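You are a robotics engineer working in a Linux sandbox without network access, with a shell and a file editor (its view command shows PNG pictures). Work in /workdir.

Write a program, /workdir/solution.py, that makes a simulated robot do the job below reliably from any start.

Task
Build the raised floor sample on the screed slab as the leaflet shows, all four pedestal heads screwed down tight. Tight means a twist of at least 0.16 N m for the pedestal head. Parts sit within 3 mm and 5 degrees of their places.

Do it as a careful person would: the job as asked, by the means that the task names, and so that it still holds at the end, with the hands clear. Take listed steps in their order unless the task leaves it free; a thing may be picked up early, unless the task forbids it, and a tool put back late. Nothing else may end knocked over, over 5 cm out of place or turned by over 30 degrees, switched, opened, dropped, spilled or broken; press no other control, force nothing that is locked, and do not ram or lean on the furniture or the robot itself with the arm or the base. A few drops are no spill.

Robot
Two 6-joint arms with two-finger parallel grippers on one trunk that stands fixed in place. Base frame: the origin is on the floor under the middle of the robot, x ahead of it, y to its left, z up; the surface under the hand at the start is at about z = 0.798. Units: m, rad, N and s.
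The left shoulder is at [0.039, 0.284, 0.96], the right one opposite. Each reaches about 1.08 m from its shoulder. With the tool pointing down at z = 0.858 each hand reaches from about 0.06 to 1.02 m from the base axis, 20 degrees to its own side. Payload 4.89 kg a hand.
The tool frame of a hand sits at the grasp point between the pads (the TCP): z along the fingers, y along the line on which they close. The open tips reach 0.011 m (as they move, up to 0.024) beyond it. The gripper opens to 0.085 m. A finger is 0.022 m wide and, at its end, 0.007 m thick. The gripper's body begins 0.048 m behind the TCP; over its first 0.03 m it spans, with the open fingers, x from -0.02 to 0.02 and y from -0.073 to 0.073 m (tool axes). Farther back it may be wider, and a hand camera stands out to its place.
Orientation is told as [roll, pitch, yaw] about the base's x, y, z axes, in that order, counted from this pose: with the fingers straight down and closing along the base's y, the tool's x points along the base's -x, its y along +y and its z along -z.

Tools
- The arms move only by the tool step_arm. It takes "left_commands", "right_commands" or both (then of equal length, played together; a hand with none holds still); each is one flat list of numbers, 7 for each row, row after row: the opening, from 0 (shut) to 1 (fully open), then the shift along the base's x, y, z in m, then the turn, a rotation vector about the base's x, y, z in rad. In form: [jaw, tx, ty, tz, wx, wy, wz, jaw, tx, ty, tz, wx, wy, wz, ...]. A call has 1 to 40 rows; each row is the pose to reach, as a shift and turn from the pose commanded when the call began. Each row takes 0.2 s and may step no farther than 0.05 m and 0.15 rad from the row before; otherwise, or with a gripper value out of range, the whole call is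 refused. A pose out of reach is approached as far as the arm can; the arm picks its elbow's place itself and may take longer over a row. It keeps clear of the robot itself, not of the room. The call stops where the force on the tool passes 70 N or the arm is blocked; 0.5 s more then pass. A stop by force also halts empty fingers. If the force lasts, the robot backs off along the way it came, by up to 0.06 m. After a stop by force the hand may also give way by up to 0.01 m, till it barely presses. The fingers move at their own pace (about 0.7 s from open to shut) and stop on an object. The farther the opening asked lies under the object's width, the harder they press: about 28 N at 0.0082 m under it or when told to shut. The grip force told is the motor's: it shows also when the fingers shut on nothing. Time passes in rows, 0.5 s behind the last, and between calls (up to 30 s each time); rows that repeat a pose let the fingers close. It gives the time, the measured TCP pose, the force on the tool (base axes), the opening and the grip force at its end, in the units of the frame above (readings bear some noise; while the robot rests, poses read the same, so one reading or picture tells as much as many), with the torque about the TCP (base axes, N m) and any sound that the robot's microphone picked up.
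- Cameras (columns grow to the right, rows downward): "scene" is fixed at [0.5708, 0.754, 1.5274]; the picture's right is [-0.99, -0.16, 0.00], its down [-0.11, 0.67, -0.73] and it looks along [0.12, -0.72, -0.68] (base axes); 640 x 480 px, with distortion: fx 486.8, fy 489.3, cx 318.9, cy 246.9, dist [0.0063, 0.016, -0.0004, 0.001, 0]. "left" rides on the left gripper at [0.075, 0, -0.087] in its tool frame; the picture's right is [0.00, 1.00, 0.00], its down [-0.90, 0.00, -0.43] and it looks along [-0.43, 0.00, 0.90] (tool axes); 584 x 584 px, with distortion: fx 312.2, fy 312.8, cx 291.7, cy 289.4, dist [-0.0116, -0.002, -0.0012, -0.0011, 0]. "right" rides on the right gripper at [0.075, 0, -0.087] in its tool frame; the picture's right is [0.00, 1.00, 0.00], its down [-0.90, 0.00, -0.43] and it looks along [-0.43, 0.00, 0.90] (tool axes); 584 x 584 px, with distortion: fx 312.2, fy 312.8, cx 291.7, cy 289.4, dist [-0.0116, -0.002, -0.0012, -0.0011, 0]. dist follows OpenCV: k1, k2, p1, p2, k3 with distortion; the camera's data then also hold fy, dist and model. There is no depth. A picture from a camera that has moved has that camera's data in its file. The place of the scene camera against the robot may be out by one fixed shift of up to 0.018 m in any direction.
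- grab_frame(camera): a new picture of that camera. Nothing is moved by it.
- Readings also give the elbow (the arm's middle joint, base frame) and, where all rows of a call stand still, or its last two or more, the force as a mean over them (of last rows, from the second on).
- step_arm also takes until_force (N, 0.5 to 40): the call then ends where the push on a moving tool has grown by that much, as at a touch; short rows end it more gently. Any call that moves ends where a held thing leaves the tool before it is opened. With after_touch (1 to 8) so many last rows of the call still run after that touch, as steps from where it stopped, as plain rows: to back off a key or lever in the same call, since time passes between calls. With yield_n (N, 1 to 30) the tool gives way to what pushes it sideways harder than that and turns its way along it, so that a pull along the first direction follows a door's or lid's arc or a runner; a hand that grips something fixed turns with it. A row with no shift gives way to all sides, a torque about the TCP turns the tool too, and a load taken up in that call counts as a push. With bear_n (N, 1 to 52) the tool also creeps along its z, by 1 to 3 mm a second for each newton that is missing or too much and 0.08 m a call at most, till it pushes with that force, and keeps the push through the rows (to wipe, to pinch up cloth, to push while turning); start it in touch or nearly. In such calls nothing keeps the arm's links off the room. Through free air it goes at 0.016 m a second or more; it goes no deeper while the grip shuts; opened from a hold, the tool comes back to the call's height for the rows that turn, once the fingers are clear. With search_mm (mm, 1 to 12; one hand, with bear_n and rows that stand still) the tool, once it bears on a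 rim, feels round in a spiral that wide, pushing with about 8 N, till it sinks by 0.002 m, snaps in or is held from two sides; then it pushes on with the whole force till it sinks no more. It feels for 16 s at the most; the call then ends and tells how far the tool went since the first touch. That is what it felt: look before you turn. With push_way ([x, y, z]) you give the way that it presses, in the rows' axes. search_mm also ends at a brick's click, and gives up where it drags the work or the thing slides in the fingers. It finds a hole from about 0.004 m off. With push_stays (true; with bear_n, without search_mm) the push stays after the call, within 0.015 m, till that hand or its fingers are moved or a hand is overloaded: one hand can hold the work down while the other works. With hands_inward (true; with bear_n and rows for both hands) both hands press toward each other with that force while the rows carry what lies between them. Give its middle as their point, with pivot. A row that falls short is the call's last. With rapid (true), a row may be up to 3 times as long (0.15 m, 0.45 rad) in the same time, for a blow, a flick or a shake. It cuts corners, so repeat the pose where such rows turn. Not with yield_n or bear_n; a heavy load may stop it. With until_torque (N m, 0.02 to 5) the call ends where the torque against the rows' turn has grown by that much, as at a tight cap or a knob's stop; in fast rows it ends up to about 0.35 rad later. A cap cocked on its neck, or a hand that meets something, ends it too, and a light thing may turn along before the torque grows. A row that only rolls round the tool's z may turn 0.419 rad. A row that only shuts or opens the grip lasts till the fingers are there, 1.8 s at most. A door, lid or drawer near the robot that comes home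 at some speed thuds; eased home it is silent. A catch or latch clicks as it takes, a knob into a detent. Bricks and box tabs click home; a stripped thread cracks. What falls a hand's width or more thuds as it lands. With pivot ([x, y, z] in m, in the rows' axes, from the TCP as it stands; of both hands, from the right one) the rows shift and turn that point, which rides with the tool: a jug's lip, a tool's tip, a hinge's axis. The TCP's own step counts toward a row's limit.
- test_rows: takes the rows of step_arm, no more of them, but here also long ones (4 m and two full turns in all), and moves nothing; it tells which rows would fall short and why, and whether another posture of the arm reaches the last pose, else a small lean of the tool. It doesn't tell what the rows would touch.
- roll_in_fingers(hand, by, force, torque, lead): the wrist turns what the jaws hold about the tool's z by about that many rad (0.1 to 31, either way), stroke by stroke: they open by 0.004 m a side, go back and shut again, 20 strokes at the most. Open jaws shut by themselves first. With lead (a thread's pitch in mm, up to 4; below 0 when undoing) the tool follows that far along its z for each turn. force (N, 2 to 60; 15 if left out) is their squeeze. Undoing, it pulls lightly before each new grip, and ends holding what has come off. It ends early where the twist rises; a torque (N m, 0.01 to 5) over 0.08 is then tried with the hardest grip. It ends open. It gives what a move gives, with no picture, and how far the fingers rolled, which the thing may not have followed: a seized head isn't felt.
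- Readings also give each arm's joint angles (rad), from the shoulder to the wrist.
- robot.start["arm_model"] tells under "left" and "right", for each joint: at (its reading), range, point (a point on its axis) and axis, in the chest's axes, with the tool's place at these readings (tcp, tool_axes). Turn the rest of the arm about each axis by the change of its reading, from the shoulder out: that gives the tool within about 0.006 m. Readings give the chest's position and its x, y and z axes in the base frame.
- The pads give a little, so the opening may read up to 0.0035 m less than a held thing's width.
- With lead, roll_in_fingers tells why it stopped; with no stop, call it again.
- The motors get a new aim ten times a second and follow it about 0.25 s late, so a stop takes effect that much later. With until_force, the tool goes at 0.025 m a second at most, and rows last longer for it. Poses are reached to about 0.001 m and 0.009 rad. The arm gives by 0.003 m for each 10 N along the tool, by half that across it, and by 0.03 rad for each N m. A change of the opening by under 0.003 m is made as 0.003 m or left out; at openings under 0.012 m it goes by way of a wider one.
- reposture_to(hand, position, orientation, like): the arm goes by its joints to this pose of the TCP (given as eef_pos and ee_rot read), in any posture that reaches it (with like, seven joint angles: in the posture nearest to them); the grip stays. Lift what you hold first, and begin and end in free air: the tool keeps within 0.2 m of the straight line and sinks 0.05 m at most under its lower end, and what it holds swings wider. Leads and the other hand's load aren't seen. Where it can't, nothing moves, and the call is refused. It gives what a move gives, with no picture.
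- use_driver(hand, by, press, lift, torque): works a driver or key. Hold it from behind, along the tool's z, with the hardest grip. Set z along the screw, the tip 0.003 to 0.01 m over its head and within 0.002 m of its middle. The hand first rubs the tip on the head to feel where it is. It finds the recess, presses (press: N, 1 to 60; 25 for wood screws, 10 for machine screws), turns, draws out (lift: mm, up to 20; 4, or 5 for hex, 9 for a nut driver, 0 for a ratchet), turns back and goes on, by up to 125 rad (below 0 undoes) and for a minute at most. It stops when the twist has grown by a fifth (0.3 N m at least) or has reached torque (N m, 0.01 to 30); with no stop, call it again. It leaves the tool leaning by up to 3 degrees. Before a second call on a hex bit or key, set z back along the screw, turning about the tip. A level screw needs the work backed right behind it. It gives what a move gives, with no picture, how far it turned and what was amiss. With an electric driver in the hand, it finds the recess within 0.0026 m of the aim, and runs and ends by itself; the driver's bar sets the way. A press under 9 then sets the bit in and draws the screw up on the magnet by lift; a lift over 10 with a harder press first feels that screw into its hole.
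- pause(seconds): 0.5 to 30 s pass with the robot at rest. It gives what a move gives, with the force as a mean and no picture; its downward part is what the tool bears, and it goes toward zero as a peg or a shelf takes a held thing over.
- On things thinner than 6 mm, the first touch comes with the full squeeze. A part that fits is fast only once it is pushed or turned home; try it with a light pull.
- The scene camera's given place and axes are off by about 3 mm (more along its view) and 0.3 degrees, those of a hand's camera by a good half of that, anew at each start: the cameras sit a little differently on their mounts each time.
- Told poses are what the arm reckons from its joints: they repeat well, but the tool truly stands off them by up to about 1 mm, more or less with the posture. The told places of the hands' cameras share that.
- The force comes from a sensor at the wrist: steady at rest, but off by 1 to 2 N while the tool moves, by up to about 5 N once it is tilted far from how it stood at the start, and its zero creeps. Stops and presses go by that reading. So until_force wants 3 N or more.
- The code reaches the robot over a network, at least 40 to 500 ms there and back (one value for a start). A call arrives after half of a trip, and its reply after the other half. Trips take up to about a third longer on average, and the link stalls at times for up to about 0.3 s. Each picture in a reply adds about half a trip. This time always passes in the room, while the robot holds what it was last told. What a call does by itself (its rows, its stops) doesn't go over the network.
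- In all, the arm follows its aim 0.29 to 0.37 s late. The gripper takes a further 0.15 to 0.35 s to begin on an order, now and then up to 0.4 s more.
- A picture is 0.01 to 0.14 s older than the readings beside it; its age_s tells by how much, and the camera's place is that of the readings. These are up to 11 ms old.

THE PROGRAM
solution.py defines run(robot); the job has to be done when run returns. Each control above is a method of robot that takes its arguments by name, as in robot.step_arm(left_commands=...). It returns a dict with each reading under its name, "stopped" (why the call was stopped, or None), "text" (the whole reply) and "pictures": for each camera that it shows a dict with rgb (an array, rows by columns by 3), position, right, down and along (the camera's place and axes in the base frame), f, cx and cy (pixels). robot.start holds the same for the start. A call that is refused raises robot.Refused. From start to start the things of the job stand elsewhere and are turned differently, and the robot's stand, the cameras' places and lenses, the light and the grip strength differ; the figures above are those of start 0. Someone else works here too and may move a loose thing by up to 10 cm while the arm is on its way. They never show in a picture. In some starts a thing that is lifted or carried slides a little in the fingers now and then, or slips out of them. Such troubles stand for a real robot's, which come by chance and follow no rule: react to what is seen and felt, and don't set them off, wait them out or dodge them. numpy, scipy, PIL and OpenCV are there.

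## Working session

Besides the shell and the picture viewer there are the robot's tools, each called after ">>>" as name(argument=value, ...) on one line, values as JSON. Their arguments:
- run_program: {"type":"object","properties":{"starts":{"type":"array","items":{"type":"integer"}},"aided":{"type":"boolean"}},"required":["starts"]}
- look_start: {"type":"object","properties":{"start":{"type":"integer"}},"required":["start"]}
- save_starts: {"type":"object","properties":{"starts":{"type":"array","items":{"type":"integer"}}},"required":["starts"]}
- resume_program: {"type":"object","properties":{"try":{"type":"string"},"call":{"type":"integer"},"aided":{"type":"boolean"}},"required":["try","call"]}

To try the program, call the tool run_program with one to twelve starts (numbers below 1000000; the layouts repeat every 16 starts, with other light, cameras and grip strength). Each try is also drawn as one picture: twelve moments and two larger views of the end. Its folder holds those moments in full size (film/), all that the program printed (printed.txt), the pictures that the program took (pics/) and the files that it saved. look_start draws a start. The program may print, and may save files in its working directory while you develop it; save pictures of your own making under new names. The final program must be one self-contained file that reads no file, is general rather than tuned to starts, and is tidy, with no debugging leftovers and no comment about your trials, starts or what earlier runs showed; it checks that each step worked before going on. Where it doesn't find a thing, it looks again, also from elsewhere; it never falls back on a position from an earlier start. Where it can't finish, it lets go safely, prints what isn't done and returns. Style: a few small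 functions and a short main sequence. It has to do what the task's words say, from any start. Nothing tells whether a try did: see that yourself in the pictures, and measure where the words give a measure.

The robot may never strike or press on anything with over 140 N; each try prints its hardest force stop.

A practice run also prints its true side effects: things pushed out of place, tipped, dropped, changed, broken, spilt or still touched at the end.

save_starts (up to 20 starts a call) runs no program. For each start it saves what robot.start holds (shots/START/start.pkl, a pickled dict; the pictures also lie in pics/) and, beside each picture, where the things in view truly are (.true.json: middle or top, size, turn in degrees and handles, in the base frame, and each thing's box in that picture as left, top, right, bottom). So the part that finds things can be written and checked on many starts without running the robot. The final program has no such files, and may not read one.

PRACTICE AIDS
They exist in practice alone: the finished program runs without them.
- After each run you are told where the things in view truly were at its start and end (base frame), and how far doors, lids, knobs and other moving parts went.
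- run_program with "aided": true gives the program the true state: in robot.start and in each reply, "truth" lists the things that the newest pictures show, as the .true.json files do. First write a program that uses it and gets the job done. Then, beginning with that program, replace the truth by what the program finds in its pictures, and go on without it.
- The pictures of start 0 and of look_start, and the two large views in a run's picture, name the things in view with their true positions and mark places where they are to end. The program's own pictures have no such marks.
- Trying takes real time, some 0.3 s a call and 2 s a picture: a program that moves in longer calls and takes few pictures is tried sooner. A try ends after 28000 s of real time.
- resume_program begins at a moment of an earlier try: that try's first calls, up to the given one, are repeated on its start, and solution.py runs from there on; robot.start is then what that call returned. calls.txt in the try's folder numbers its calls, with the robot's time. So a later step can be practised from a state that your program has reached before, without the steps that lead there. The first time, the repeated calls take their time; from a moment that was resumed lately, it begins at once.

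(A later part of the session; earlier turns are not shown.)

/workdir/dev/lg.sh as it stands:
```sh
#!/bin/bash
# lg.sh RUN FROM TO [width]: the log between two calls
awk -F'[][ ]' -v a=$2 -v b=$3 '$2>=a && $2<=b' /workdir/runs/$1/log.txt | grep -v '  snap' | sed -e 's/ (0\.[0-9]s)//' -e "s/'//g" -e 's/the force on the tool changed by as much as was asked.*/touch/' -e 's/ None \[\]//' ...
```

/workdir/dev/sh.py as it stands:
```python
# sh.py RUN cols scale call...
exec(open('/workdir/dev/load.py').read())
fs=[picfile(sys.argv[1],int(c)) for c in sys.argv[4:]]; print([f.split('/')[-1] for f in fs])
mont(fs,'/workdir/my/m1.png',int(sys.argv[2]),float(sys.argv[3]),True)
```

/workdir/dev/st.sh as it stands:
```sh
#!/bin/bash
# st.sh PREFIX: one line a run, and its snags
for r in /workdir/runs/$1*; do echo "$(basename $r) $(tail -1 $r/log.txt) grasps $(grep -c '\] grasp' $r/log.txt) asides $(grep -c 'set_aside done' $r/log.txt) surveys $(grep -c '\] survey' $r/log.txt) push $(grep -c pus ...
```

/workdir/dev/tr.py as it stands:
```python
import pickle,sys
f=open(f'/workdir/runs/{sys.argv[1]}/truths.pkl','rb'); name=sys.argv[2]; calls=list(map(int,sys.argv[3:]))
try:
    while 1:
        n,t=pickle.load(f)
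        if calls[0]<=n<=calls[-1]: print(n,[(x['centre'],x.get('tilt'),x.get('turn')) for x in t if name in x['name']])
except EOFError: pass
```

>>> run_program(starts=[83,84,85,86,87,88])

```text
start 83: the program ran to its end; ended at 1100 s after 364 calls; force stops 0; side effects: none; picture: runs/017_start83/film.png
truly, at the start (base frame, m): rubber pad middle [0.495, -0.045, 0.811], turned -41.0 degrees; rubber pad middle [0.576, -0.209, 0.813], turned -63.0 degrees; rubber pad middle [0.64, -0.12, 0.813], turned -176.0 degrees; rubber pad middle [0.841, 0.081, 0.813], turned 70.0 degrees; pegged batten middle [0.652, -0.006, 0.826], turned -90.0 degrees; pegged batten middle [0.652, -0.062, 0.826], turned -90.0 degrees; drilled floorboard middle [0.537, 0.402, 0.814], turned -90.0 degrees; drilled floorboard middle [0.606, 0.402, 0.814], turned -90.0 degrees; drilled floorboard middle [0.675, 0.402, 0.814], turned -90.0 degrees; drilled floorboard middle [0.744, 0.402, 0.814], turned -90.0 degrees; drilled floorboard middle [0.813, 0.402, 0.814], turned -91.0 degrees; pedestal head middle [0.858, -0.18, 0.829], turned 150.0 degrees; pedestal head middle [0.42, -0.192, 0.82], turned -164.0 degrees; pedestal head middle [0.702, -0.126, 0.834], turned -90.0 degrees; pedestal head middle [0.841, -0.091, 0.829], turned 173.0 degrees; screed slab middle [0.652, 0.15, 0.832], turned -90.0 degrees
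truly, at the end (base frame, m): rubber pad middle [0.589, 0.076, 0.877], turned -57.0 degrees; rubber pad middle [0.715, 0.076, 0.877], turned -58.0 degrees; rubber pad middle [0.589, 0.225, 0.877], turned -168.0 degrees; rubber pad middle [0.714, 0.225, 0.877], turned 71.0 degrees; pegged batten middle [0.652, 0.075, 0.903], turned -90.0 degrees; pegged batten middle [0.653, 0.225, 0.903], turned -90.0 degrees; drilled floorboard middle [0.736, 0.151, 0.915], turned -90.0 degrees; drilled floorboard middle [0.694, 0.151, 0.915], turned -90.0 degrees; drilled floorboard middle [0.652, 0.151, 0.915], turned -90.0 degrees; drilled floorboard middle [0.611, 0.151, 0.915], turned -90.0 degrees; drilled floorboard middle [0.569, 0.152, 0.915], turned -90.0 degrees; pedestal head middle [0.715, 0.225, 0.872], turned 102.0 degrees; pedestal head middle [0.589, 0.225, 0.872], turned 151.0 degrees; pedestal head middle [0.715, 0.075, 0.872], turned -93.0 degrees; pedestal head middle [0.589, 0.075, 0.872], turned -122.0 degrees; screed slab middle [0.652, 0.15, 0.832], turned -90.0 degrees
The floor sample is built.

start 84: the program ran to its end; ended at 1086 s after 346 calls; force stops 0; side effects: none; picture: runs/017_start84/film.png
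truly, at the start (base frame, m): rubber pad middle [0.744, -0.351, 0.804], turned -86.0 degrees; rubber pad middle [0.848, -0.298, 0.813], turned 36.0 degrees; rubber pad middle [0.535, -0.348, 0.809], turned -25.0 degrees; rubber pad middle [0.78, -0.274, 0.813], turned -8.0 degrees; pegged batten middle [0.841, 0.021, 0.826], turned 171.0 degrees; pegged batten middle [0.652, -0.162, 0.826], turned -90.0 degrees; drilled floorboard middle [0.488, 0.0, 0.812], turned -77.0 degrees; drilled floorboard middle [0.606, 0.302, 0.814], turned -90.0 degrees; drilled floorboard middle [0.675, 0.302, 0.814], turned -90.0 degrees; drilled floorboard middle [0.744, 0.302, 0.814], turned -90.0 degrees; drilled floorboard middle [0.853, 0.391, 0.814], turned -123.0 degrees; pedestal head middle [0.501, -0.196, 0.829], turned 3.0 degrees; pedestal head middle [0.807, -0.184, 0.829], turned -58.0 degrees; pedestal head middle [0.702, -0.226, 0.834], turned -90.0 degrees; pedestal head middle [0.643, -0.317, 0.829], turned 140.0 degrees; screed slab middle [0.652, 0.05, 0.832], turned -90.0 degrees
truly, at the end (base frame, m): rubber pad middle [0.588, -0.024, 0.877], turned -79.0 degrees; rubber pad middle [0.713, 0.124, 0.877], turned 46.0 degrees; rubber pad middle [0.588, 0.125, 0.877], turned -27.0 degrees; rubber pad middle [0.713, -0.025, 0.877], turned -14.0 degrees; pegged batten middle [0.651, -0.025, 0.903], turned 90.0 degrees; pegged batten middle [0.651, 0.125, 0.903], turned -90.0 degrees; drilled floorboard middle [0.567, 0.05, 0.915], turned -90.0 degrees; drilled floorboard middle [0.61, 0.05, 0.915], turned -90.0 degrees; drilled floorboard middle [0.652, 0.05, 0.915], turned -90.0 degrees; drilled floorboard middle [0.693, 0.05, 0.915], turned -90.0 degrees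; drilled floorboard middle [0.735, 0.05, 0.915], turned -89.0 degrees; pedestal head middle [0.588, 0.125, 0.872], turned 92.0 degrees; pedestal head middle [0.588, -0.025, 0.872], turned -106.0 degrees; pedestal head middle [0.714, 0.125, 0.872], turned -85.0 degrees; pedestal head middle [0.714, -0.025, 0.872], turned -128.0 degrees; screed slab middle [0.651, 0.05, 0.832], turned -90.0 degrees
The floor sample is built.

start 85: the program ran to its end; ended at 1129 s after 381 calls; force stops 0; side effects: none; picture: runs/017_start85/film.png
truly, at the start (base frame, m): rubber pad middle [0.502, -0.349, 0.804], turned 176.0 degrees; rubber pad middle [0.719, -0.244, 0.813], turned 78.0 degrees; rubber pad middle [0.66, -0.323, 0.813], turned 6.0 degrees; rubber pad middle [0.774, 0.0, 0.813], turned -76.0 degrees; pegged batten middle [0.602, -0.106, 0.826], turned -90.0 degrees; pegged batten middle [0.602, -0.162, 0.826], turned -90.0 degrees; drilled floorboard middle [0.487, 0.302, 0.814], turned -90.0 degrees; drilled floorboard middle [0.557, 0.385, 0.814], turned -91.0 degrees; drilled floorboard middle [0.629, 0.353, 0.814], turned 83.0 degrees; drilled floorboard middle [0.694, 0.302, 0.814], turned -90.0 degrees; drilled floorboard middle [0.796, 0.364, 0.814], turned -100.0 degrees; pedestal head middle [0.452, 0.02, 0.829], turned -13.0 degrees; pedestal head middle [0.826, -0.238, 0.829], turned 68.0 degrees; pedestal head middle [0.764, -0.125, 0.829], turned -79.0 degrees; pedestal head middle [0.747, -0.343, 0.82], turned -70.0 degrees; screed slab middle [0.602, 0.05, 0.832], turned -90.0 degrees
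truly, at the end (base frame, m): rubber pad middle [0.54, -0.026, 0.877], turned 177.0 degrees; rubber pad middle [0.539, 0.125, 0.877], turned 90.0 degrees; rubber pad middle [0.665, -0.024, 0.877], turned 15.0 degrees; pegged batten middle [0.602, 0.126, 0.903], turned -90.0 degrees; pegged batten middle [0.603, -0.024, 0.903], turned -90.0 degrees; drilled floorboard middle [0.603, 0.051, 0.915], turned -90.0 degrees; drilled floorboard middle [0.645, 0.051, 0.915], turned -90.0 degrees; drilled floorboard middle [0.519, 0.051, 0.915], turned 90.0 degrees; drilled floorboard middle [0.561, 0.051, 0.915], turned -90.0 degrees; drilled floorboard middle [0.686, 0.051, 0.915], turned -90.0 degrees; pedestal head middle [0.665, -0.025, 0.872], turned 105.0 degrees; pedestal head middle [0.539, 0.125, 0.872], turned -109.0 degrees; pedestal head middle [0.539, -0.025, 0.872], turned -59.0 degrees; screed slab middle [0.602, 0.05, 0.832], turned -90.0 degrees; cream work board middle [0.642, 0.05, 0.802], turned -90.0 degrees
The floor sample is built.

start 86: the program ran to its end; ended at 1283 s after 422 calls; force stops 0; side effects: none; picture: runs/017_start86/film.png
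truly, at the start (base frame, m): rubber pad middle [0.9, -0.386, 0.811], turned 178.0 degrees; rubber pad middle [0.872, -0.33, 0.813], turned 95.0 degrees; rubber pad middle [0.95, -0.128, 0.813], turned 61.0 degrees; rubber pad middle [0.926, -0.043, 0.813], turned -106.0 degrees; pegged batten middle [0.628, -0.336, 0.826], turned 92.0 degrees; pegged batten middle [0.752, -0.212, 0.826], turned -90.0 degrees; drilled floorboard middle [0.617, 0.281, 0.814], turned 72.0 degrees; drilled floorboard middle [0.706, 0.252, 0.814], turned -90.0 degrees; drilled floorboard middle [0.775, 0.252, 0.814], turned -90.0 degrees; drilled floorboard middle [0.844, 0.252, 0.814], turned -90.0 degrees; drilled floorboard middle [0.917, 0.119, 0.814], turned 85.0 degrees; pedestal head middle [0.973, -0.368, 0.829], turned -153.0 degrees; pedestal head middle [0.525, -0.139, 0.816], turned 96.0 degrees; pedestal head middle [0.49, -0.177, 0.82], turned -35.0 degrees; pedestal head middle [0.918, -0.27, 0.829], turned 47.0 degrees; screed slab middle [0.752, 0.0, 0.832], turned -90.0 degrees
truly, at the end (base frame, m): rubber pad middle [0.815, -0.075, 0.877], turned 165.0 degrees; rubber pad middle [0.69, 0.075, 0.877], turned 74.0 degrees; rubber pad middle [0.689, -0.075, 0.877], turned -105.0 degrees; pegged batten middle [0.753, 0.075, 0.903], turned 90.0 degrees; pegged batten middle [0.752, -0.075, 0.903], turned -90.0 degrees; drilled floorboard middle [0.711, 0.0, 0.915], turned 89.0 degrees; drilled floorboard middle [0.753, 0.0, 0.915], turned -90.0 degrees; drilled floorboard middle [0.795, -0.001, 0.915], turned -90.0 degrees; drilled floorboard middle [0.837, -0.001, 0.915], turned -90.0 degrees; drilled floorboard middle [0.669, 0.0, 0.915], turned 90.0 degrees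; pedestal head middle [0.815, -0.075, 0.872], turned -128.0 degrees; pedestal head middle [0.689, -0.074, 0.872], turned 172.0 degrees; pedestal head middle [0.689, 0.076, 0.872], turned -21.0 degrees; screed slab middle [0.752, 0.0, 0.832], turned -90.0 degrees
Snag: the board has slipped out
The floor sample is built.

start 87: the program ran to its end; ended at 1157 s after 387 calls; force stops 0; side effects: none; picture: runs/017_start87/film.png
truly, at the start (base frame, m): rubber pad middle [0.787, -0.207, 0.813], turned 112.0 degrees; rubber pad middle [0.685, -0.449, 0.804], turned 84.0 degrees; rubber pad middle [0.876, -0.201, 0.813], turned 83.0 degrees; rubber pad middle [1.022, -0.33, 0.813], turned -39.0 degrees; pegged batten middle [0.806, -0.322, 0.826], turned -78.0 degrees; pegged batten middle [0.802, -0.262, 0.826], turned -90.0 degrees; drilled floorboard middle [0.649, 0.238, 0.814], turned 105.0 degrees; drilled floorboard middle [0.756, 0.202, 0.814], turned -90.0 degrees; drilled floorboard middle [0.825, 0.202, 0.814], turned -90.0 degrees; drilled floorboard middle [0.894, 0.202, 0.814], turned -90.0 degrees; drilled floorboard middle [0.996, 0.122, 0.814], turned 90.0 degrees; pedestal head middle [0.653, -0.327, 0.829], turned -38.0 degrees; pedestal head middle [0.795, -0.416, 0.829], turned -107.0 degrees; pedestal head middle [0.938, -0.529, 0.824], turned 134.0 degrees; pedestal head middle [0.957, -0.292, 0.829], turned -174.0 degrees; screed slab middle [0.802, -0.05, 0.832], turned -90.0 degrees
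truly, at the end (base frame, m): rubber pad middle [0.864, 0.024, 0.877], turned 66.0 degrees; rubber pad middle [0.738, -0.126, 0.877], turned 85.0 degrees; rubber pad middle [0.738, 0.024, 0.877], turned -31.0 degrees; pegged batten middle [0.802, 0.024, 0.903], turned -90.0 degrees; pegged batten middle [0.802, -0.125, 0.903], turned -90.0 degrees; drilled floorboard middle [0.844, -0.051, 0.915], turned 90.0 degrees; drilled floorboard middle [0.885, -0.051, 0.915], turned -90.0 degrees; drilled floorboard middle [0.76, -0.05, 0.915], turned -90.0 degrees; drilled floorboard middle [0.802, -0.05, 0.915], turned -90.0 degrees; drilled floorboard middle [0.718, -0.05, 0.915], turned 90.0 degrees; pedestal head middle [0.865, 0.025, 0.872], turned -17.0 degrees; pedestal head middle [0.864, -0.125, 0.872], turned 153.0 degrees; pedestal head middle [0.739, 0.025, 0.872], turned 175.0 degrees; pedestal head middle [0.738, -0.125, 0.872], turned -113.0 degrees; screed slab middle [0.801, -0.05, 0.832], turned -90.0 degrees; cream work board middle [0.842, -0.05, 0.802], turned -90.0 degrees
The floor sample is built.

start 88: the program ran to its end; ended at 1191 s after 376 calls; force stops 0; side effects: none; picture: runs/017_start88/film.png
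truly, at the start (base frame, m): rubber pad middle [0.497, -0.227, 0.813], turned 106.0 degrees; rubber pad middle [0.735, -0.194, 0.813], turned -10.0 degrees; rubber pad middle [0.818, -0.158, 0.813], turned -123.0 degrees; rubber pad middle [0.805, -0.036, 0.813], turned -5.0 degrees; pegged batten middle [0.602, -0.006, 0.826], turned -90.0 degrees; pegged batten middle [0.624, -0.061, 0.826], turned 89.0 degrees; drilled floorboard middle [0.469, 0.464, 0.814], turned 102.0 degrees; drilled floorboard middle [0.556, 0.402, 0.814], turned -90.0 degrees; drilled floorboard middle [0.614, 0.444, 0.814], turned 93.0 degrees; drilled floorboard middle [0.697, 0.454, 0.814], turned 95.0 degrees; drilled floorboard middle [0.782, 0.488, 0.814], turned 83.0 degrees; pedestal head middle [0.759, 0.059, 0.829], turned -124.0 degrees; pedestal head middle [0.577, -0.126, 0.834], turned -90.0 degrees; pedestal head middle [0.803, -0.327, 0.82], turned 86.0 degrees; pedestal head middle [0.75, 0.15, 0.829], turned -4.0 degrees; screed slab middle [0.602, 0.15, 0.832], turned -90.0 degrees
truly, at the end (base frame, m): rubber pad middle [0.665, 0.224, 0.877], turned 104.0 degrees; rubber pad middle [0.665, 0.074, 0.877], turned 14.0 degrees; rubber pad middle [0.539, 0.225, 0.877], turned -122.0 degrees; rubber pad middle [0.538, 0.075, 0.877], turned -6.0 degrees; pegged batten middle [0.603, 0.225, 0.903], turned -90.0 degrees; pegged batten middle [0.602, 0.075, 0.902], turned 90.0 degrees; drilled floorboard middle [0.644, 0.15, 0.915], turned 90.0 degrees; drilled floorboard middle [0.561, 0.15, 0.915], turned -90.0 degrees; drilled floorboard middle [0.519, 0.15, 0.915], turned 90.0 degrees; drilled floorboard middle [0.603, 0.15, 0.915], turned 90.0 degrees; drilled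 floorboard middle [0.686, 0.15, 0.915], turned 90.0 degrees; pedestal head middle [0.54, 0.225, 0.872], turned 97.0 degrees; pedestal head middle [0.666, 0.224, 0.872], turned -80.0 degrees; pedestal head middle [0.539, 0.075, 0.872], turned 113.0 degrees; pedestal head middle [0.665, 0.074, 0.872], turned 33.0 degrees; screed slab middle [0.602, 0.15, 0.832], turned -90.0 degrees
The floor sample is built.
```

```bash
cd /workdir; bash dev/st.sh 017; grep -h "roll_in" runs/017_start83/log.txt | cut -c1-330 | head -6; ls runs/017_start86
```

```text
017_start83 [364 t1100] END cpu 83 grasps 23 asides 4 surveys 1 push 0 pin 0 notheld 4 
017_start84 [346 t1086] END cpu 90 grasps 22 asides 3 surveys 1 push 0 pin 0 notheld 3 
017_start85 [381 t1129] END cpu 95 grasps 23 asides 4 surveys 1 push 0 pin 1 notheld 4 
017_start86 [422 t1283] END cpu 122 grasps 26 asides 6 surveys 1 push 0 pin 0 notheld 6  1 heard: thud 
     [334 t1108] SNAG in go the board has slipped out
017_start87 [387 t1157] END cpu 108 grasps 24 asides 5 surveys 1 push 0 pin 0 notheld 5 
017_start88 [376 t1191] END cpu 103 grasps 23 asides 4 surveys 1 push 0 pin 1 notheld 4 
[86 t271]    roll_in_fingers left {'hand': 'left', 'by': 31, 'torque': 0.25, 'lead': 3.0} [714.4, 225.3, 879.1] F [0.0, -0.2, 0.4] w 0.0639 None ['fingers rolled: 18.5', 'strokes: 7']
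[87 t293]    roll_in_fingers left {'hand': 'left', 'by': 31, 'torque': 0.25, 'lead': 3.0} [714.2, 225.2, 879.4] F [-0.1, -0.4, 0.1] w 0.0639 the twist at the wrist rose to the torque asked for ['fingers rolled: 0.14', 'strokes: 2']
[110 t403]    roll_in_fingers left {'hand': 'left', 'by': 31, 'torque': 0.25, 'lead': 3.0} [714.4, 75.2, 879.4] F [0.2, -0.6, 0.1] w 0.0639 None ['fingers rolled: 18.326', 'strokes: 7']
[111 t427]    roll_in_fingers left {'hand': 'left', 'by': 31, 'torque': 0.25, 'lead': 3.0} [714.5, 75.3, 879.8] F [-0.2, -0.7, -0.1] w 0.0639 the twist at the wrist rose to the torque asked for ['fingers rolled: 0.297', 'strokes: 2']
[147 t572]    roll_in_fingers right {'hand': 'right', 'by': 31, 'torque': 0.25, 'lead': 3.0} [588.2, 225.0, 877.3] F [0.5, 0.2, -0.1] w 0.0639 None ['fingers rolled: 17.628', 'strokes: 7']
[148 t597]    roll_in_fingers right {'hand': 'right', 'by': 31, 'torque': 0.25, 'lead': 3.0} [589.0, 225.1, 878.1] F [0.1, 0.5, -0.5] w 0.0639 the twist at the wrist rose to the torque asked for ['fingers rolled: 1.047', 'strokes: 2']
calls.txt
film
film.png
log.txt
pics
printed.txt
solution.py
truths.pkl
```

View /workdir/runs/017_start86/film.png

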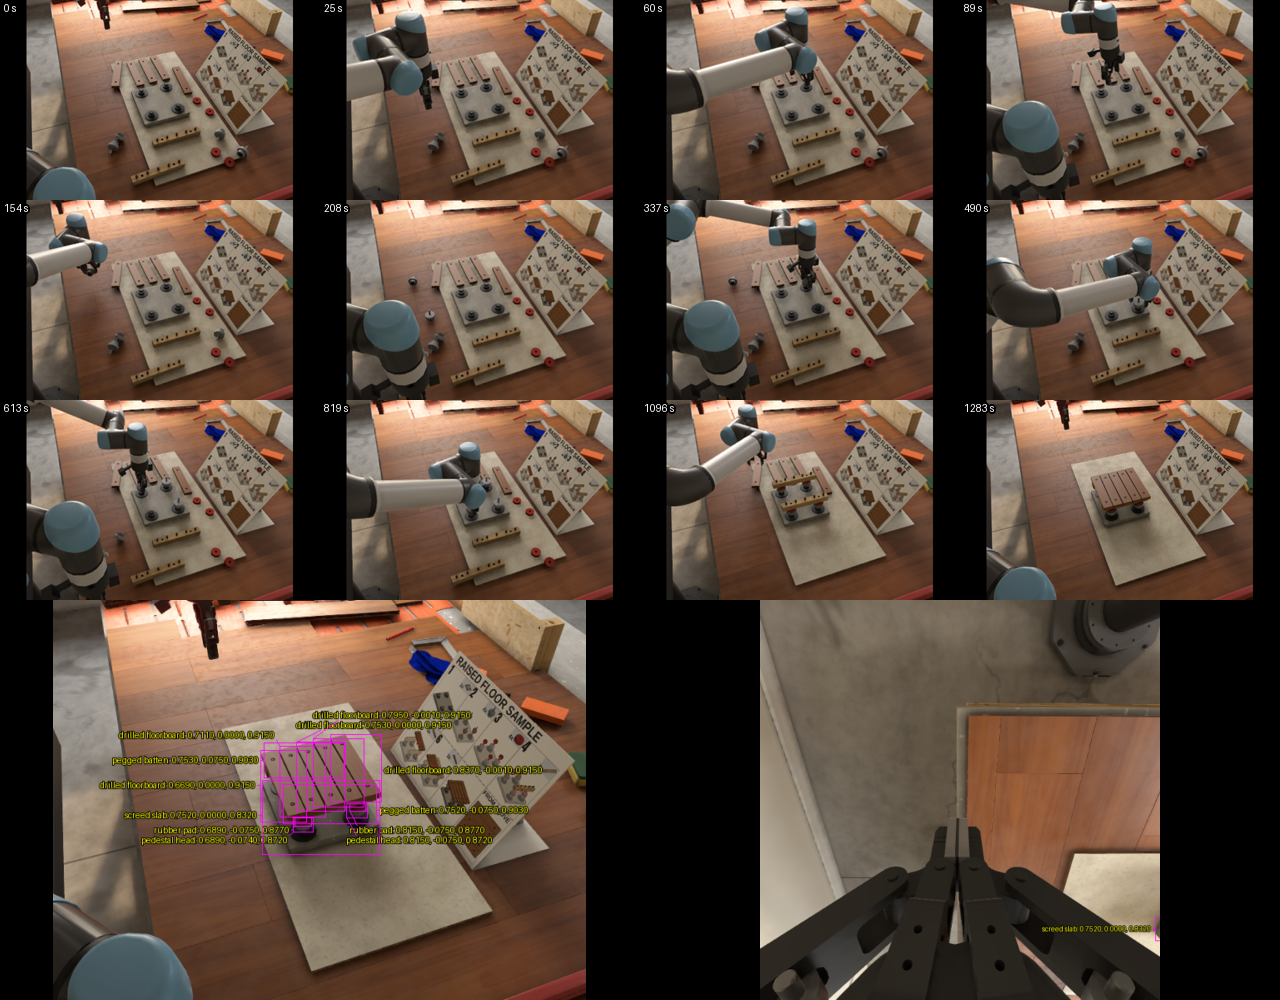

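>>> run_program(starts=[89,90,91,92,93,94])

```text
start 89: the program ran to its end; ended at 1315 s after 404 calls; force stops 0; side effects: none; picture: runs/018_start89/film.png
truly, at the start (base frame, m): rubber pad middle [0.603, -0.279, 0.813], turned 108.0 degrees; rubber pad middle [0.679, -0.299, 0.804], turned 46.0 degrees; rubber pad middle [0.636, -0.206, 0.813], turned -138.0 degrees; rubber pad middle [0.921, -0.218, 0.813], turned -130.0 degrees; pegged batten middle [0.702, -0.056, 0.826], turned -90.0 degrees; pegged batten middle [0.702, -0.112, 0.826], turned -90.0 degrees; drilled floorboard middle [0.539, 0.172, 0.812], turned 83.0 degrees; drilled floorboard middle [0.656, 0.352, 0.814], turned -90.0 degrees; drilled floorboard middle [0.725, 0.352, 0.814], turned -90.0 degrees; drilled floorboard middle [0.794, 0.352, 0.814], turned -90.0 degrees; drilled floorboard middle [0.863, 0.352, 0.814], turned -91.0 degrees; pedestal head middle [0.739, -0.183, 0.829], turned -110.0 degrees; pedestal head middle [0.837, -0.175, 0.829], turned 43.0 degrees; pedestal head middle [0.901, -0.097, 0.829], turned 21.0 degrees; pedestal head middle [0.872, 0.052, 0.829], turned -51.0 degrees; screed slab middle [0.702, 0.1, 0.832], turned -90.0 degrees
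truly, at the end (base frame, m): rubber pad middle [0.638, 0.024, 0.877], turned 46.0 degrees; rubber pad middle [0.765, 0.026, 0.877], turned -136.0 degrees; rubber pad middle [0.639, 0.175, 0.877], turned -127.0 degrees; pegged batten middle [0.702, 0.175, 0.903], turned -90.0 degrees; pegged batten middle [0.702, 0.026, 0.903], turned -90.0 degrees; drilled floorboard middle [0.618, 0.1, 0.915], turned 90.0 degrees; drilled floorboard middle [0.744, 0.101, 0.915], turned -90.0 degrees; drilled floorboard middle [0.66, 0.1, 0.915], turned -90.0 degrees; drilled floorboard middle [0.702, 0.101, 0.915], turned -90.0 degrees; drilled floorboard middle [0.786, 0.1, 0.915], turned -90.0 degrees; pedestal head middle [0.639, 0.025, 0.872], turned 133.0 degrees; pedestal head middle [0.638, 0.175, 0.872], turned 77.0 degrees; pedestal head middle [0.765, 0.025, 0.872], turned -90.0 degrees; screed slab middle [0.702, 0.1, 0.832], turned -90.0 degrees; cream work board middle [0.742, 0.1, 0.802], turned -90.0 degrees
The floor sample is built.

start 90: the program ran to its end; ended at 1226 s after 442 calls; force stops 0; side effects: none; picture: runs/018_start90/film.png
truly, at the start (base frame, m): rubber pad middle [0.596, -0.36, 0.813], turned 178.0 degrees; rubber pad middle [0.847, -0.224, 0.813], turned 84.0 degrees; rubber pad middle [0.78, -0.291, 0.813], turned -2.0 degrees; rubber pad middle [0.883, -0.388, 0.811], turned 157.0 degrees; pegged batten middle [0.695, -0.193, 0.826], turned -119.0 degrees; pegged batten middle [0.907, 0.0, 0.826], turned 179.0 degrees; drilled floorboard middle [0.542, 0.244, 0.811], turned 89.0 degrees; drilled floorboard middle [0.616, 0.261, 0.814], turned -98.0 degrees; drilled floorboard middle [0.736, 0.236,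 0.814], turned 90.0 degrees; drilled floorboard middle [0.794, 0.252, 0.814], turned -90.0 degrees; drilled floorboard middle [0.863, 0.252, 0.814], turned -91.0 degrees; pedestal head middle [0.552, -0.121, 0.829], turned 73.0 degrees; pedestal head middle [0.423, -0.211, 0.816], turned -15.0 degrees; pedestal head middle [0.915, -0.274, 0.829], turned 108.0 degrees; pedestal head middle [0.861, -0.156, 0.829], turned -78.0 degrees; screed slab middle [0.702, 0.0, 0.832], turned -90.0 degrees
truly, at the end (base frame, m): rubber pad middle [0.64, 0.075, 0.877], turned -179.0 degrees; rubber pad middle [0.765, -0.076, 0.877], turned 89.0 degrees; rubber pad middle [0.639, -0.075, 0.877], turned 143.0 degrees; pegged batten middle [0.702, 0.075, 0.903], turned -90.0 degrees; pegged batten middle [0.702, -0.074, 0.903], turned -90.0 degrees; drilled floorboard middle [0.702, 0.001, 0.915], turned 90.0 degrees; drilled floorboard middle [0.786, 0.001, 0.915], turned -90.0 degrees; drilled floorboard middle [0.618, 0.001, 0.915], turned 90.0 degrees; drilled floorboard middle [0.66, 0.001, 0.915], turned -90.0 degrees; drilled floorboard middle [0.744, 0.001, 0.915], turned -90.0 degrees; pedestal head middle [0.639, -0.075, 0.872], turned 78.0 degrees; pedestal head middle [0.765, -0.075, 0.872], turned 92.0 degrees; pedestal head middle [0.639, 0.075, 0.872], turned -61.0 degrees; screed slab middle [0.702, 0.0, 0.832], turned -90.0 degrees; cream work board middle [0.742, 0.0, 0.802], turned -90.0 degrees
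Snag: the fingers missed the pad
Snag: the board has slipped out
The floor sample is built.

start 91: the program ran to its end; ended at 1152 s after 377 calls; force stops 0; side effects: none; picture: runs/018_start91/film.png
truly, at the start (base frame, m): rubber pad middle [0.792, -0.284, 0.813], turned 77.0 degrees; rubber pad middle [0.929, -0.322, 0.813], turned -109.0 degrees; rubber pad middle [0.922, -0.017, 0.813], turned -14.0 degrees; rubber pad middle [0.861, -0.3, 0.813], turned -116.0 degrees; pegged batten middle [0.752, -0.106, 0.826], turned -90.0 degrees; pegged batten middle [0.801, -0.165, 0.826], turned 84.0 degrees; drilled floorboard middle [0.607, 0.193, 0.814], turned -94.0 degrees; drilled floorboard middle [0.706, 0.302, 0.814], turned -90.0 degrees; drilled floorboard middle [0.775, 0.302, 0.814], turned -90.0 degrees; drilled floorboard middle [0.844, 0.302, 0.814], turned -90.0 degrees; drilled floorboard middle [0.949, 0.208, 0.814], turned -84.0 degrees; pedestal head middle [0.599, 0.049, 0.829], turned -104.0 degrees; pedestal head middle [0.959, -0.255, 0.829], turned -138.0 degrees; pedestal head middle [0.596, -0.166, 0.82], turned -168.0 degrees; pedestal head middle [0.953, -0.093, 0.829], turned -146.0 degrees; screed slab middle [0.752, 0.05, 0.832], turned -90.0 degrees
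truly, at the end (base frame, m): rubber pad middle [0.689, -0.025, 0.877], turned -105.0 degrees; rubber pad middle [0.815, 0.125, 0.877], turned -15.0 degrees; rubber pad middle [0.689, 0.125, 0.877], turned -114.0 degrees; pegged batten middle [0.753, -0.025, 0.903], turned -90.0 degrees; pegged batten middle [0.752, 0.125, 0.903], turned 90.0 degrees; drilled floorboard middle [0.836, 0.05, 0.915], turned -89.0 degrees; drilled floorboard middle [0.753, 0.05, 0.915], turned -90.0 degrees; drilled floorboard middle [0.711, 0.05, 0.915], turned -90.0 degrees; drilled floorboard middle [0.795, 0.05, 0.915], turned -90.0 degrees; drilled floorboard middle [0.669, 0.05, 0.915], turned -90.0 degrees; pedestal head middle [0.815, 0.125, 0.872], turned -14.0 degrees; pedestal head middle [0.689, 0.125, 0.872], turned -116.0 degrees; pedestal head middle [0.689, -0.025, 0.872], turned -122.0 degrees; screed slab middle [0.752, 0.05, 0.832], turned -90.0 degrees; cream work board middle [0.792, 0.05, 0.802], turned -90.0 degrees
The floor sample is built.

start 92: the program ran to its end; ended at 1196 s after 415 calls; force stops 0; side effects: none; picture: runs/018_start92/film.png
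truly, at the start (base frame, m): rubber pad middle [0.517, -0.243, 0.813], turned 0.0 degrees; rubber pad middle [0.835, -0.065, 0.813], turned 165.0 degrees; rubber pad middle [0.871, -0.289, 0.81], turned -114.0 degrees; rubber pad middle [0.774, -0.199, 0.813], turned 145.0 degrees; pegged batten middle [0.652, -0.056, 0.826], turned -90.0 degrees; pegged batten middle [0.652, -0.112, 0.826], turned -90.0 degrees; drilled floorboard middle [0.503, 0.396, 0.814], turned -112.0 degrees; drilled floorboard middle [0.606, 0.352, 0.814], turned -90.0 degrees; drilled floorboard middle [0.675, 0.352, 0.814], turned -90.0 degrees; drilled floorboard middle [0.744, 0.352, 0.814], turned -90.0 degrees; drilled floorboard middle [0.813, 0.352, 0.814], turned -91.0 degrees; pedestal head middle [0.515, -0.18, 0.829], turned 77.0 degrees; pedestal head middle [0.815, 0.064, 0.829], turned 96.0 degrees; pedestal head middle [0.702, -0.176, 0.834], turned -90.0 degrees; pedestal head middle [0.844, -0.141, 0.829], turned -70.0 degrees; screed slab middle [0.652, 0.1, 0.832], turned -90.0 degrees
truly, at the end (base frame, m): rubber pad middle [0.714, 0.175, 0.877], turned 0.0 degrees; rubber pad middle [0.589, 0.174, 0.877], turned 164.0 degrees; rubber pad middle [0.588, 0.025, 0.877], turned -95.0 degrees; rubber pad middle [0.714, 0.025, 0.877], turned 146.0 degrees; pegged batten middle [0.651, 0.175, 0.903], turned -90.0 degrees; pegged batten middle [0.652, 0.025, 0.903], turned -90.0 degrees; drilled floorboard middle [0.735, 0.101, 0.915], turned -90.0 degrees; drilled floorboard middle [0.694, 0.1, 0.915], turned -90.0 degrees; drilled floorboard middle [0.652, 0.1, 0.915], turned -90.0 degrees; drilled floorboard middle [0.61, 0.1, 0.915], turned -90.0 degrees; drilled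 floorboard middle [0.568, 0.1, 0.915], turned -90.0 degrees; pedestal head middle [0.714, 0.175, 0.872], turned 133.0 degrees; pedestal head middle [0.588, 0.025, 0.872], turned -96.0 degrees; pedestal head middle [0.588, 0.175, 0.872], turned -84.0 degrees; pedestal head middle [0.714, 0.025, 0.872], turned -54.0 degrees; screed slab middle [0.651, 0.1, 0.832], turned -90.0 degrees
Snag: the board has slipped out
The floor sample is built.

start 93: the program ran to its end; ended at 1260 s after 430 calls; force stops 0; side effects: none; picture: runs/018_start93/film.png
truly, at the start (base frame, m): rubber pad middle [0.65, -0.328, 0.812], turned -20.0 degrees; rubber pad middle [0.831, -0.309, 0.813], turned -23.0 degrees; rubber pad middle [0.637, -0.117, 0.809], turned 135.0 degrees; rubber pad middle [0.778, -0.228, 0.813], turned -116.0 degrees; pegged batten middle [0.802, -0.106, 0.826], turned -90.0 degrees; pegged batten middle [0.802, -0.162, 0.826], turned -90.0 degrees; drilled floorboard middle [0.662, 0.327, 0.814], turned -72.0 degrees; drilled floorboard middle [0.756, 0.302, 0.814], turned -90.0 degrees; drilled floorboard middle [0.825, 0.302, 0.814], turned -90.0 degrees; drilled floorboard middle [0.894, 0.302, 0.814], turned -90.0 degrees; drilled floorboard middle [0.963, 0.302, 0.814], turned -91.0 degrees; pedestal head middle [0.663, -0.218, 0.829], turned -27.0 degrees; pedestal head middle [0.981, -0.131, 0.829], turned 15.0 degrees; pedestal head middle [0.948, -0.35, 0.82], turned -175.0 degrees; pedestal head middle [0.932, -0.263, 0.829], turned 100.0 degrees
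truly, at the end (base frame, m): rubber pad middle [0.738, -0.026, 0.877], turned -26.0 degrees; rubber pad middle [0.863, -0.026, 0.877], turned -24.0 degrees; pegged batten middle [0.801, -0.026, 0.902], turned -90.0 degrees; pegged batten middle [0.802, 0.124, 0.903], turned -90.0 degrees; drilled floorboard middle [0.885, 0.05, 0.915], turned -91.0 degrees; drilled floorboard middle [0.802, 0.049, 0.915], turned -90.0 degrees; drilled floorboard middle [0.76, 0.049, 0.915], turned -90.0 degrees; drilled floorboard middle [0.844, 0.049, 0.915], turned -90.0 degrees; drilled floorboard middle [0.718, 0.05, 0.915], turned -90.0 degrees; pedestal head middle [0.864, -0.026, 0.872], turned -179.0 degrees; pedestal head middle [0.738, -0.025, 0.872], turned -111.0 degrees; pedestal head middle [0.738, 0.125, 0.872], turned 126.0 degrees
The floor sample is built.

start 94: the program ran to its end; ended at 1136 s after 367 calls; force stops 0; side effects: none; picture: runs/018_start94/film.png
truly, at the start (base frame, m): rubber pad middle [0.542, -0.186, 0.81], turned -33.0 degrees; rubber pad middle [0.737, -0.374, 0.813], turned 94.0 degrees; rubber pad middle [0.849, -0.386, 0.811], turned -19.0 degrees; rubber pad middle [0.864, -0.157, 0.813], turned -107.0 degrees; pegged batten middle [0.702, -0.156, 0.826], turned -90.0 degrees; pegged batten middle [0.702, -0.212, 0.826], turned -90.0 degrees; drilled floorboard middle [0.548, 0.26, 0.814], turned -73.0 degrees; drilled floorboard middle [0.656, 0.252, 0.814], turned -90.0 degrees; drilled floorboard middle [0.725, 0.252, 0.814], turned -90.0 degrees; drilled floorboard middle [0.794, 0.252, 0.814], turned -90.0 degrees; drilled floorboard middle [0.863, 0.252, 0.814], turned -91.0 degrees; pedestal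 head middle [0.486, -0.044, 0.823], turned 173.0 degrees; pedestal head middle [0.744, -0.295, 0.829], turned 47.0 degrees; pedestal head middle [0.599, -0.354, 0.829], turned -144.0 degrees; pedestal head middle [0.855, -0.093, 0.829], turned 87.0 degrees; screed slab middle [0.702, 0.0, 0.832], turned -90.0 degrees
truly, at the end (base frame, m): rubber pad middle [0.639, 0.074, 0.877], turned -3.0 degrees; rubber pad middle [0.638, -0.076, 0.877], turned -33.0 degrees; rubber pad middle [0.764, -0.076, 0.877], turned -99.0 degrees; pegged batten middle [0.703, 0.074, 0.903], turned -90.0 degrees; pegged batten middle [0.702, -0.075, 0.903], turned -91.0 degrees; drilled floorboard middle [0.619, 0.0, 0.914], turned -90.0 degrees; drilled floorboard middle [0.786, -0.002, 0.915], turned -91.0 degrees; drilled floorboard middle [0.745, -0.001, 0.915], turned -90.0 degrees; drilled floorboard middle [0.702, 0.0, 0.915], turned -91.0 degrees; drilled floorboard middle [0.661, 0.0, 0.915], turned -90.0 degrees; pedestal head middle [0.765, -0.076, 0.872], turned -174.0 degrees; pedestal head middle [0.639, 0.075, 0.872], turned 29.0 degrees; pedestal head middle [0.639, -0.075, 0.872], turned 120.0 degrees; screed slab middle [0.702, 0.0, 0.832], turned -90.0 degrees; cream work board middle [0.742, 0.0, 0.802], turned -90.0 degrees
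The floor sample is built.
```

```bash
cd /workdir; bash dev/st.sh 018
```

```text
018_start89 [404 t1315] END cpu 127 grasps 24 asides 5 surveys 1 push 0 pin 1 notheld 5 
018_start90 [442 t1226] END cpu 130 grasps 24 asides 4 surveys 2 push 0 pin 0 notheld 4 
     [129 t449] SNAG in grasp the fingers missed the pad
     [388 t1121] SNAG in go the board has slipped out
018_start91 [377 t1152] END cpu 95 grasps 24 asides 5 surveys 1 push 0 pin 1 notheld 5 
018_start92 [415 t1196] END cpu 136 grasps 23 asides 3 surveys 2 push 0 pin 1 notheld 3 
     [350 t1074] SNAG in go the board has slipped out
018_start93 [430 t1260] END cpu 125 grasps 27 asides 8 surveys 1 push 0 pin 0 notheld 8 
018_start94 [367 t1136] END cpu 87 grasps 22 asides 3 surveys 1 push 0 pin 0 notheld 3 
```

```bash
cd /workdir; bash dev/lg.sh 018_start90 122 146 170 | head -24; echo; bash dev/lg.sh 018_start90 384 398 170 | head -16; echo; bash dev/lg.sh 018_start92 345 392 170 | head -24
```

```text
[122 t429] look {head: 2, pad: 4, batten: 2, board: 5} lost 0 sharp [head 0.63, pad 0.86, pad 0.77] (3.5s)
[122 t429] choose pad right cost 4.6 at [776.7, -286.1, 830.0] tilt 23 lean 23 slant -0.00 open 0.054 hold [0.0, 0.0, 24.4] 
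[124 t436] look {head: 2, pad: 4, batten: 2, board: 5} lost 0 sharp [pad 0.90, pad 0.66] (1.8s)
[124 t436] choose pad right cost 4.8 at [783.1, -282.0, 828.3] tilt 31 lean 31 slant -0.13 open 0.054 hold [0.0, 0.0, 24.4] 
[126 t444] right {until_force: 5} [786.7, -273.3, 843.6] F [-1.1, 0.7, -0.7] w 0.0548
[129 t449] SNAG in grasp the fingers missed the pad
[130 t449] measure_work False 0.00 [700.6, -0.9, 807.8] yaw 0.06
[130 t449] find_seated NOTHING
[132 t455] measure_work True 0.71 [701.7, -0.8, 807.2] yaw -0.00
[132 t455] find_seated NOTHING
[134 t458] measure_work True 0.73 [701.9, -0.7, 807.0] yaw 0.05
[134 t458] find_seated NOTHING
[134 t458] inspect height None
[136 t463] look {head: 2, pad: 4, batten: 2, board: 5} lost 0 sharp [] (3.8s)
[136 t463] choose head right cost 5.9 at [857.9, -158.1, 827.6] tilt 90 lean 38 slant 0.00 open 0.060 hold [9.6, 0.0, 26.9]  (1.4s)
[138 t471] look {head: 2, pad: 4, batten: 2, board: 5} lost 0 sharp [head 0.61, pad 0.78]
[138 t471] choose head right cost 5.0 at [858.3, -159.4, 827.6] tilt 90 lean 37 slant 0.00 open 0.060 hold [9.6, 0.0, 26.9]  (1.2s)
[140 t478] right {until_force: 5} [859.0, -158.8, 837.4] F [-2.0, -0.4, -0.2] w 0.0599
[141 t480] grasp w 0.0435 off [0.8, 0.4, 0.3]
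[143 t482] find_held 0.74 in tool [5.9, -0.2, 8.0] axis [ 0.79 -0.   -0.61] w 0.0435
[143 t482] set_on NOT AS HELD
[145 t490] find_held 0.69 in tool [6.6, -0.2, 7.5] axis [ 0.79 -0.01 -0.61] w 0.0432
[146 t494] right {until_force: 5} [467.0, -86.0, 823.4] F [3.6, 1.8, 4.0] w 0.0429 stopped in row 11 (right hand): touch

[384 t1113] grasp w 0.0389 off [-0.4, -0.5, 0.3]
[385 t1114] left {} [734.4, 234.7, 896.9] F [-1.0, 0.6, -0.1] w 0.0284 stopped in row 3 (left hand): the held thing left the tool; the commanded pose is now the  []
[386 t1114] find_held 0.57 in tool [-0.2, 2.1, 48.7] axis [ 0.27  0.02 -0.96] w 0.0284
[388 t1121] SNAG in go the board has slipped out
[389 t1121] measure_work True 0.86 [701.2, 0.7, 805.8] yaw -0.03
[389 t1121] find_seated NOTHING
[391 t1126] measure_work True 0.80 [701.1, 0.5, 806.1] yaw 0.05
[391 t1126] find_seated NOTHING
[393 t1130] measure_work True 0.82 [701.2, 0.5, 806.0] yaw 0.02
[393 t1130] find_seated NOTHING
[393 t1130] inspect height None (1.3s)
[395 t1134] look {} lost 0 sharp [] (3.2s)
[397 t1140] look {} lost 0 sharp [] (3.7s)

[345 t1063] left {until_force: 5} [813.0, 353.1, 836.7] F [0.5, -0.6, -0.4] w 0.0551
[346 t1066] grasp w 0.0391 off [-0.3, 0.2, -0.3]
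[347 t1067] left {} [812.9, 353.2, 896.6] F [0.4, -0.5, -1.5] w 0.0286 stopped in row 3 (left hand): the held thing left the tool; the commanded pose is now the  []
[348 t1067] find_held 0.46 in tool [2.1, -0.6, 52.3] axis [ 0.28 -0.02 -0.96] w 0.0286
[350 t1074] SNAG in go the board has slipped out
[351 t1074] measure_work True 0.77 [651.5, 101.1, 806.3] yaw 0.27
[351 t1074] find_seated NOTHING
[353 t1079] measure_work True 0.74 [651.5, 100.8, 806.3] yaw 0.24
[353 t1079] find_seated NOTHING
[355 t1083] measure_work True 0.78 [651.7, 100.7, 806.3] yaw 0.27
[355 t1083] find_seated NOTHING
[355 t1083] inspect height None (1.3s)
[357 t1087] look {board: 2} lost 0 sharp [] (4.8s)
[357 t1087] choose board left cost 1.6 at [744.7, 352.0, 814.4] tilt 0 lean 0 slant -0.00 open 0.055 hold [0.0, 0.0, 30.3] 
[359 t1095] look {board: 2} lost 0 sharp [board 0.90]
[359 t1095] choose board left cost 0.5 at [744.3, 352.4, 814.3] tilt 0 lean 0 slant -0.00 open 0.055 hold [0.0, 0.0, 30.3] 
[361 t1101] left {until_force: 5} [744.4, 352.6, 837.4] F [0.3, -0.8, 0.6] w 0.0551
[362 t1104] grasp w 0.0388 off [-0.0, 0.2, 0.3]
[364 t1105] find_held 1.00 in tool [-0.0, 0.6, 23.4] axis [-0.    0.01 -1.  ] w 0.0388
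[366 t1110] find_held 0.76 in tool [-1.2, 0.7, 23.3] axis [ 0.    0.01 -1.  ] w 0.0388
[366 t1110] measure_work True 0.69 [652.5, 100.2, 806.4] yaw 0.36
[367 t1113] left {until_force: 5} [609.5, 100.3, 944.3] F [-0.1, -0.1, -0.1] w 0.0388 stopped in row 10 (left hand): touch
[368 t1115] left {bear_n: 6, push_way: [0, 0, -1]} [609.4, 100.3, 944.1] F [-1.6, 0.6, 5.9] w 0.0388
[369 t1115] find_held 0.83 in tool [-1.2, 0.8, 23.4] axis [ 0.    0.01 -1.  ] w 0.0388
```

```bash
cd /workdir; grep -h "left the tool" runs/0{09,10,11,12,13,14,15,16,17,18}*/log.txt | cut -c1-130 | head -30; grep -l "left the tool" runs/*/log.txt | wc -l; bash dev/lg.sh 018_start90 395 425 150 | head -12;  bash dev/lg.sh 018_start92 370 400 150 | grep -E "look|survey|choose"
```

```text
[226 t929]    step_arm right {} [619.4, -39.8, 892.6] F [-0.1, 0.4, 0.1] w 0.0 stopped in row 3 (right hand): the held thing left 
[955 t2687]    step_arm right {} [620.8, -39.3, 892.3] F [0.3, 0.4, -0.3] w 0.0 stopped in row 3 (right hand): the held thing left
[1096 t3027]    step_arm right {} [620.3, -39.2, 892.5] F [0.3, 0.0, 0.4] w 0.0 stopped in row 3 (right hand): the held thing left
[1137 t3130]    step_arm left {} [620.9, -39.5, 892.6] F [-1.3, 1.3, -0.6] w 0.0 stopped in row 1 (left hand): the held thing left
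[1212 t3314]    step_arm right {} [620.0, -40.3, 892.6] F [0.1, 0.3, 0.2] w 0.0 stopped in row 3 (right hand): the held thing left
[1299 t3530]    step_arm left {} [619.4, -39.9, 892.5] F [-1.8, 1.1, -0.1] w 0.0 stopped in row 3 (left hand): the held thing left
[378 t1262]    step_arm left {} [459.8, 78.7, 888.8] F [0.8, -1.2, -1.4] w 0.0 stopped in row 3 (left hand): the held thing left t
[336 t1023]    step_arm left {} [657.8, 107.1, 976.4] F [0.1, 0.3, -0.1] w 0.0 stopped in row 10 (left hand): the held thing left 
[262 t874]    step_arm right {} [752.8, -199.1, 945.5] F [0.3, -0.2, 0.5] w 0.0 stopped in row 7 (right hand): the held thing left
[194 t761]    step_arm right {} [847.2, -295.9, 890.4] F [0.3, 1.1, -0.3] w 0.0236 stopped in row 3 (right hand): the held thing l
[357 t1071]    step_arm left {} [664.2, 216.9, 977.2] F [0.1, -0.2, 0.1] w 0.0 stopped in row 8 (left hand): the held thing left t
[325 t1076]    step_arm right {} [603.3, -7.5, 894.5] F [-0.8, -0.8, -0.8] w 0.0 stopped in row 3 (right hand): the held thing lef
[379 t1130]    step_arm left {} [503.0, 396.7, 894.4] F [-0.8, -0.3, -0.2] w 0.0 stopped in row 1 (left hand): the held thing left
[408 t1433]    step_arm right {} [645.9, 2.6, 942.9] F [-0.2, -0.9, 0.7] w 0.0 stopped in row 9 (right hand): the held thing left 
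[1190 t2960]    step_arm right {} [588.2, 301.2, 896.4] F [-0.3, 0.5, 0.2] w 0.0 stopped in row 3 (right hand): the held thing lef
[304 t991]    step_arm right {} [820.7, -266.4, 950.7] F [-0.2, -0.4, -0.6] w 0.0 stopped in row 7 (right hand): the held thing le
[333 t1106]    step_arm right {} [647.1, 253.5, 971.7] F [-0.1, 0.5, 0.4] w 0.0 stopped in row 6 (right hand): the held thing left
[385 t1114]    step_arm left {} [734.4, 234.7, 896.9] F [-1.0, 0.6, -0.1] w 0.0284 stopped in row 3 (left hand): the held thing le
[347 t1067]    step_arm left {} [812.9, 353.2, 896.6] F [0.4, -0.5, -1.5] w 0.0286 stopped in row 3 (left hand): the held thing le
14
[395 t1134] look {} lost 0 sharp [] (3.2s)
[397 t1140] look {} lost 0 sharp [] (3.7s)
[399 t1150] look {} lost 0 sharp [] (2.9s)
[424 t1188] survey slab [701.1, 0.0, 806.4] {board: 1} (4.0s)
[424 t1188] choose board left cost 2.0 at [735.9, 235.2, 813.8] tilt 1 lean 1 slant -0.01 open 0.055 hold [0.0, 0.0, 30.3] 
[372 t1118] choose NONE
[397 t1155] survey slab [651.9, 100.6, 807.1] {board: 1} (4.2s)
[397 t1155] choose board left cost 2.0 at [810.4, 353.3, 814.4] tilt 0 lean 0 slant 0.00 open 0.055 hold [0.0, 0.0, 30.3] 
[400 t1166] look {board: 1} lost 0 sharp [board 0.94]
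[400 t1166] choose board left cost 0.5 at [809.8, 353.2, 814.3] tilt 0 lean 0 slant -0.00 open 0.055 hold [0.0, 0.0, 30.3] grep: runs/011*/log.txt: No such file or directory
```

```bash
cd /workdir; python dev/sh.py 018_start90 3 0.8 122 124 136; python dev/tr.py 018_start90 pad 122 136 2>&1 | head -5
```

```text
['148_right.png', '150_right.png', '163_right.png']
Traceback (most recent call last):
  File "/workdir/dev/tr.py", line 6, in <module>
    if calls[0]<=n<=calls[-1]: print(n,[(x['centre'],x.get('tilt'),x.get('turn')) for x in t if name in x['name']])
                                                                                           ^
TypeError: 'NoneType' object is not iterable
```

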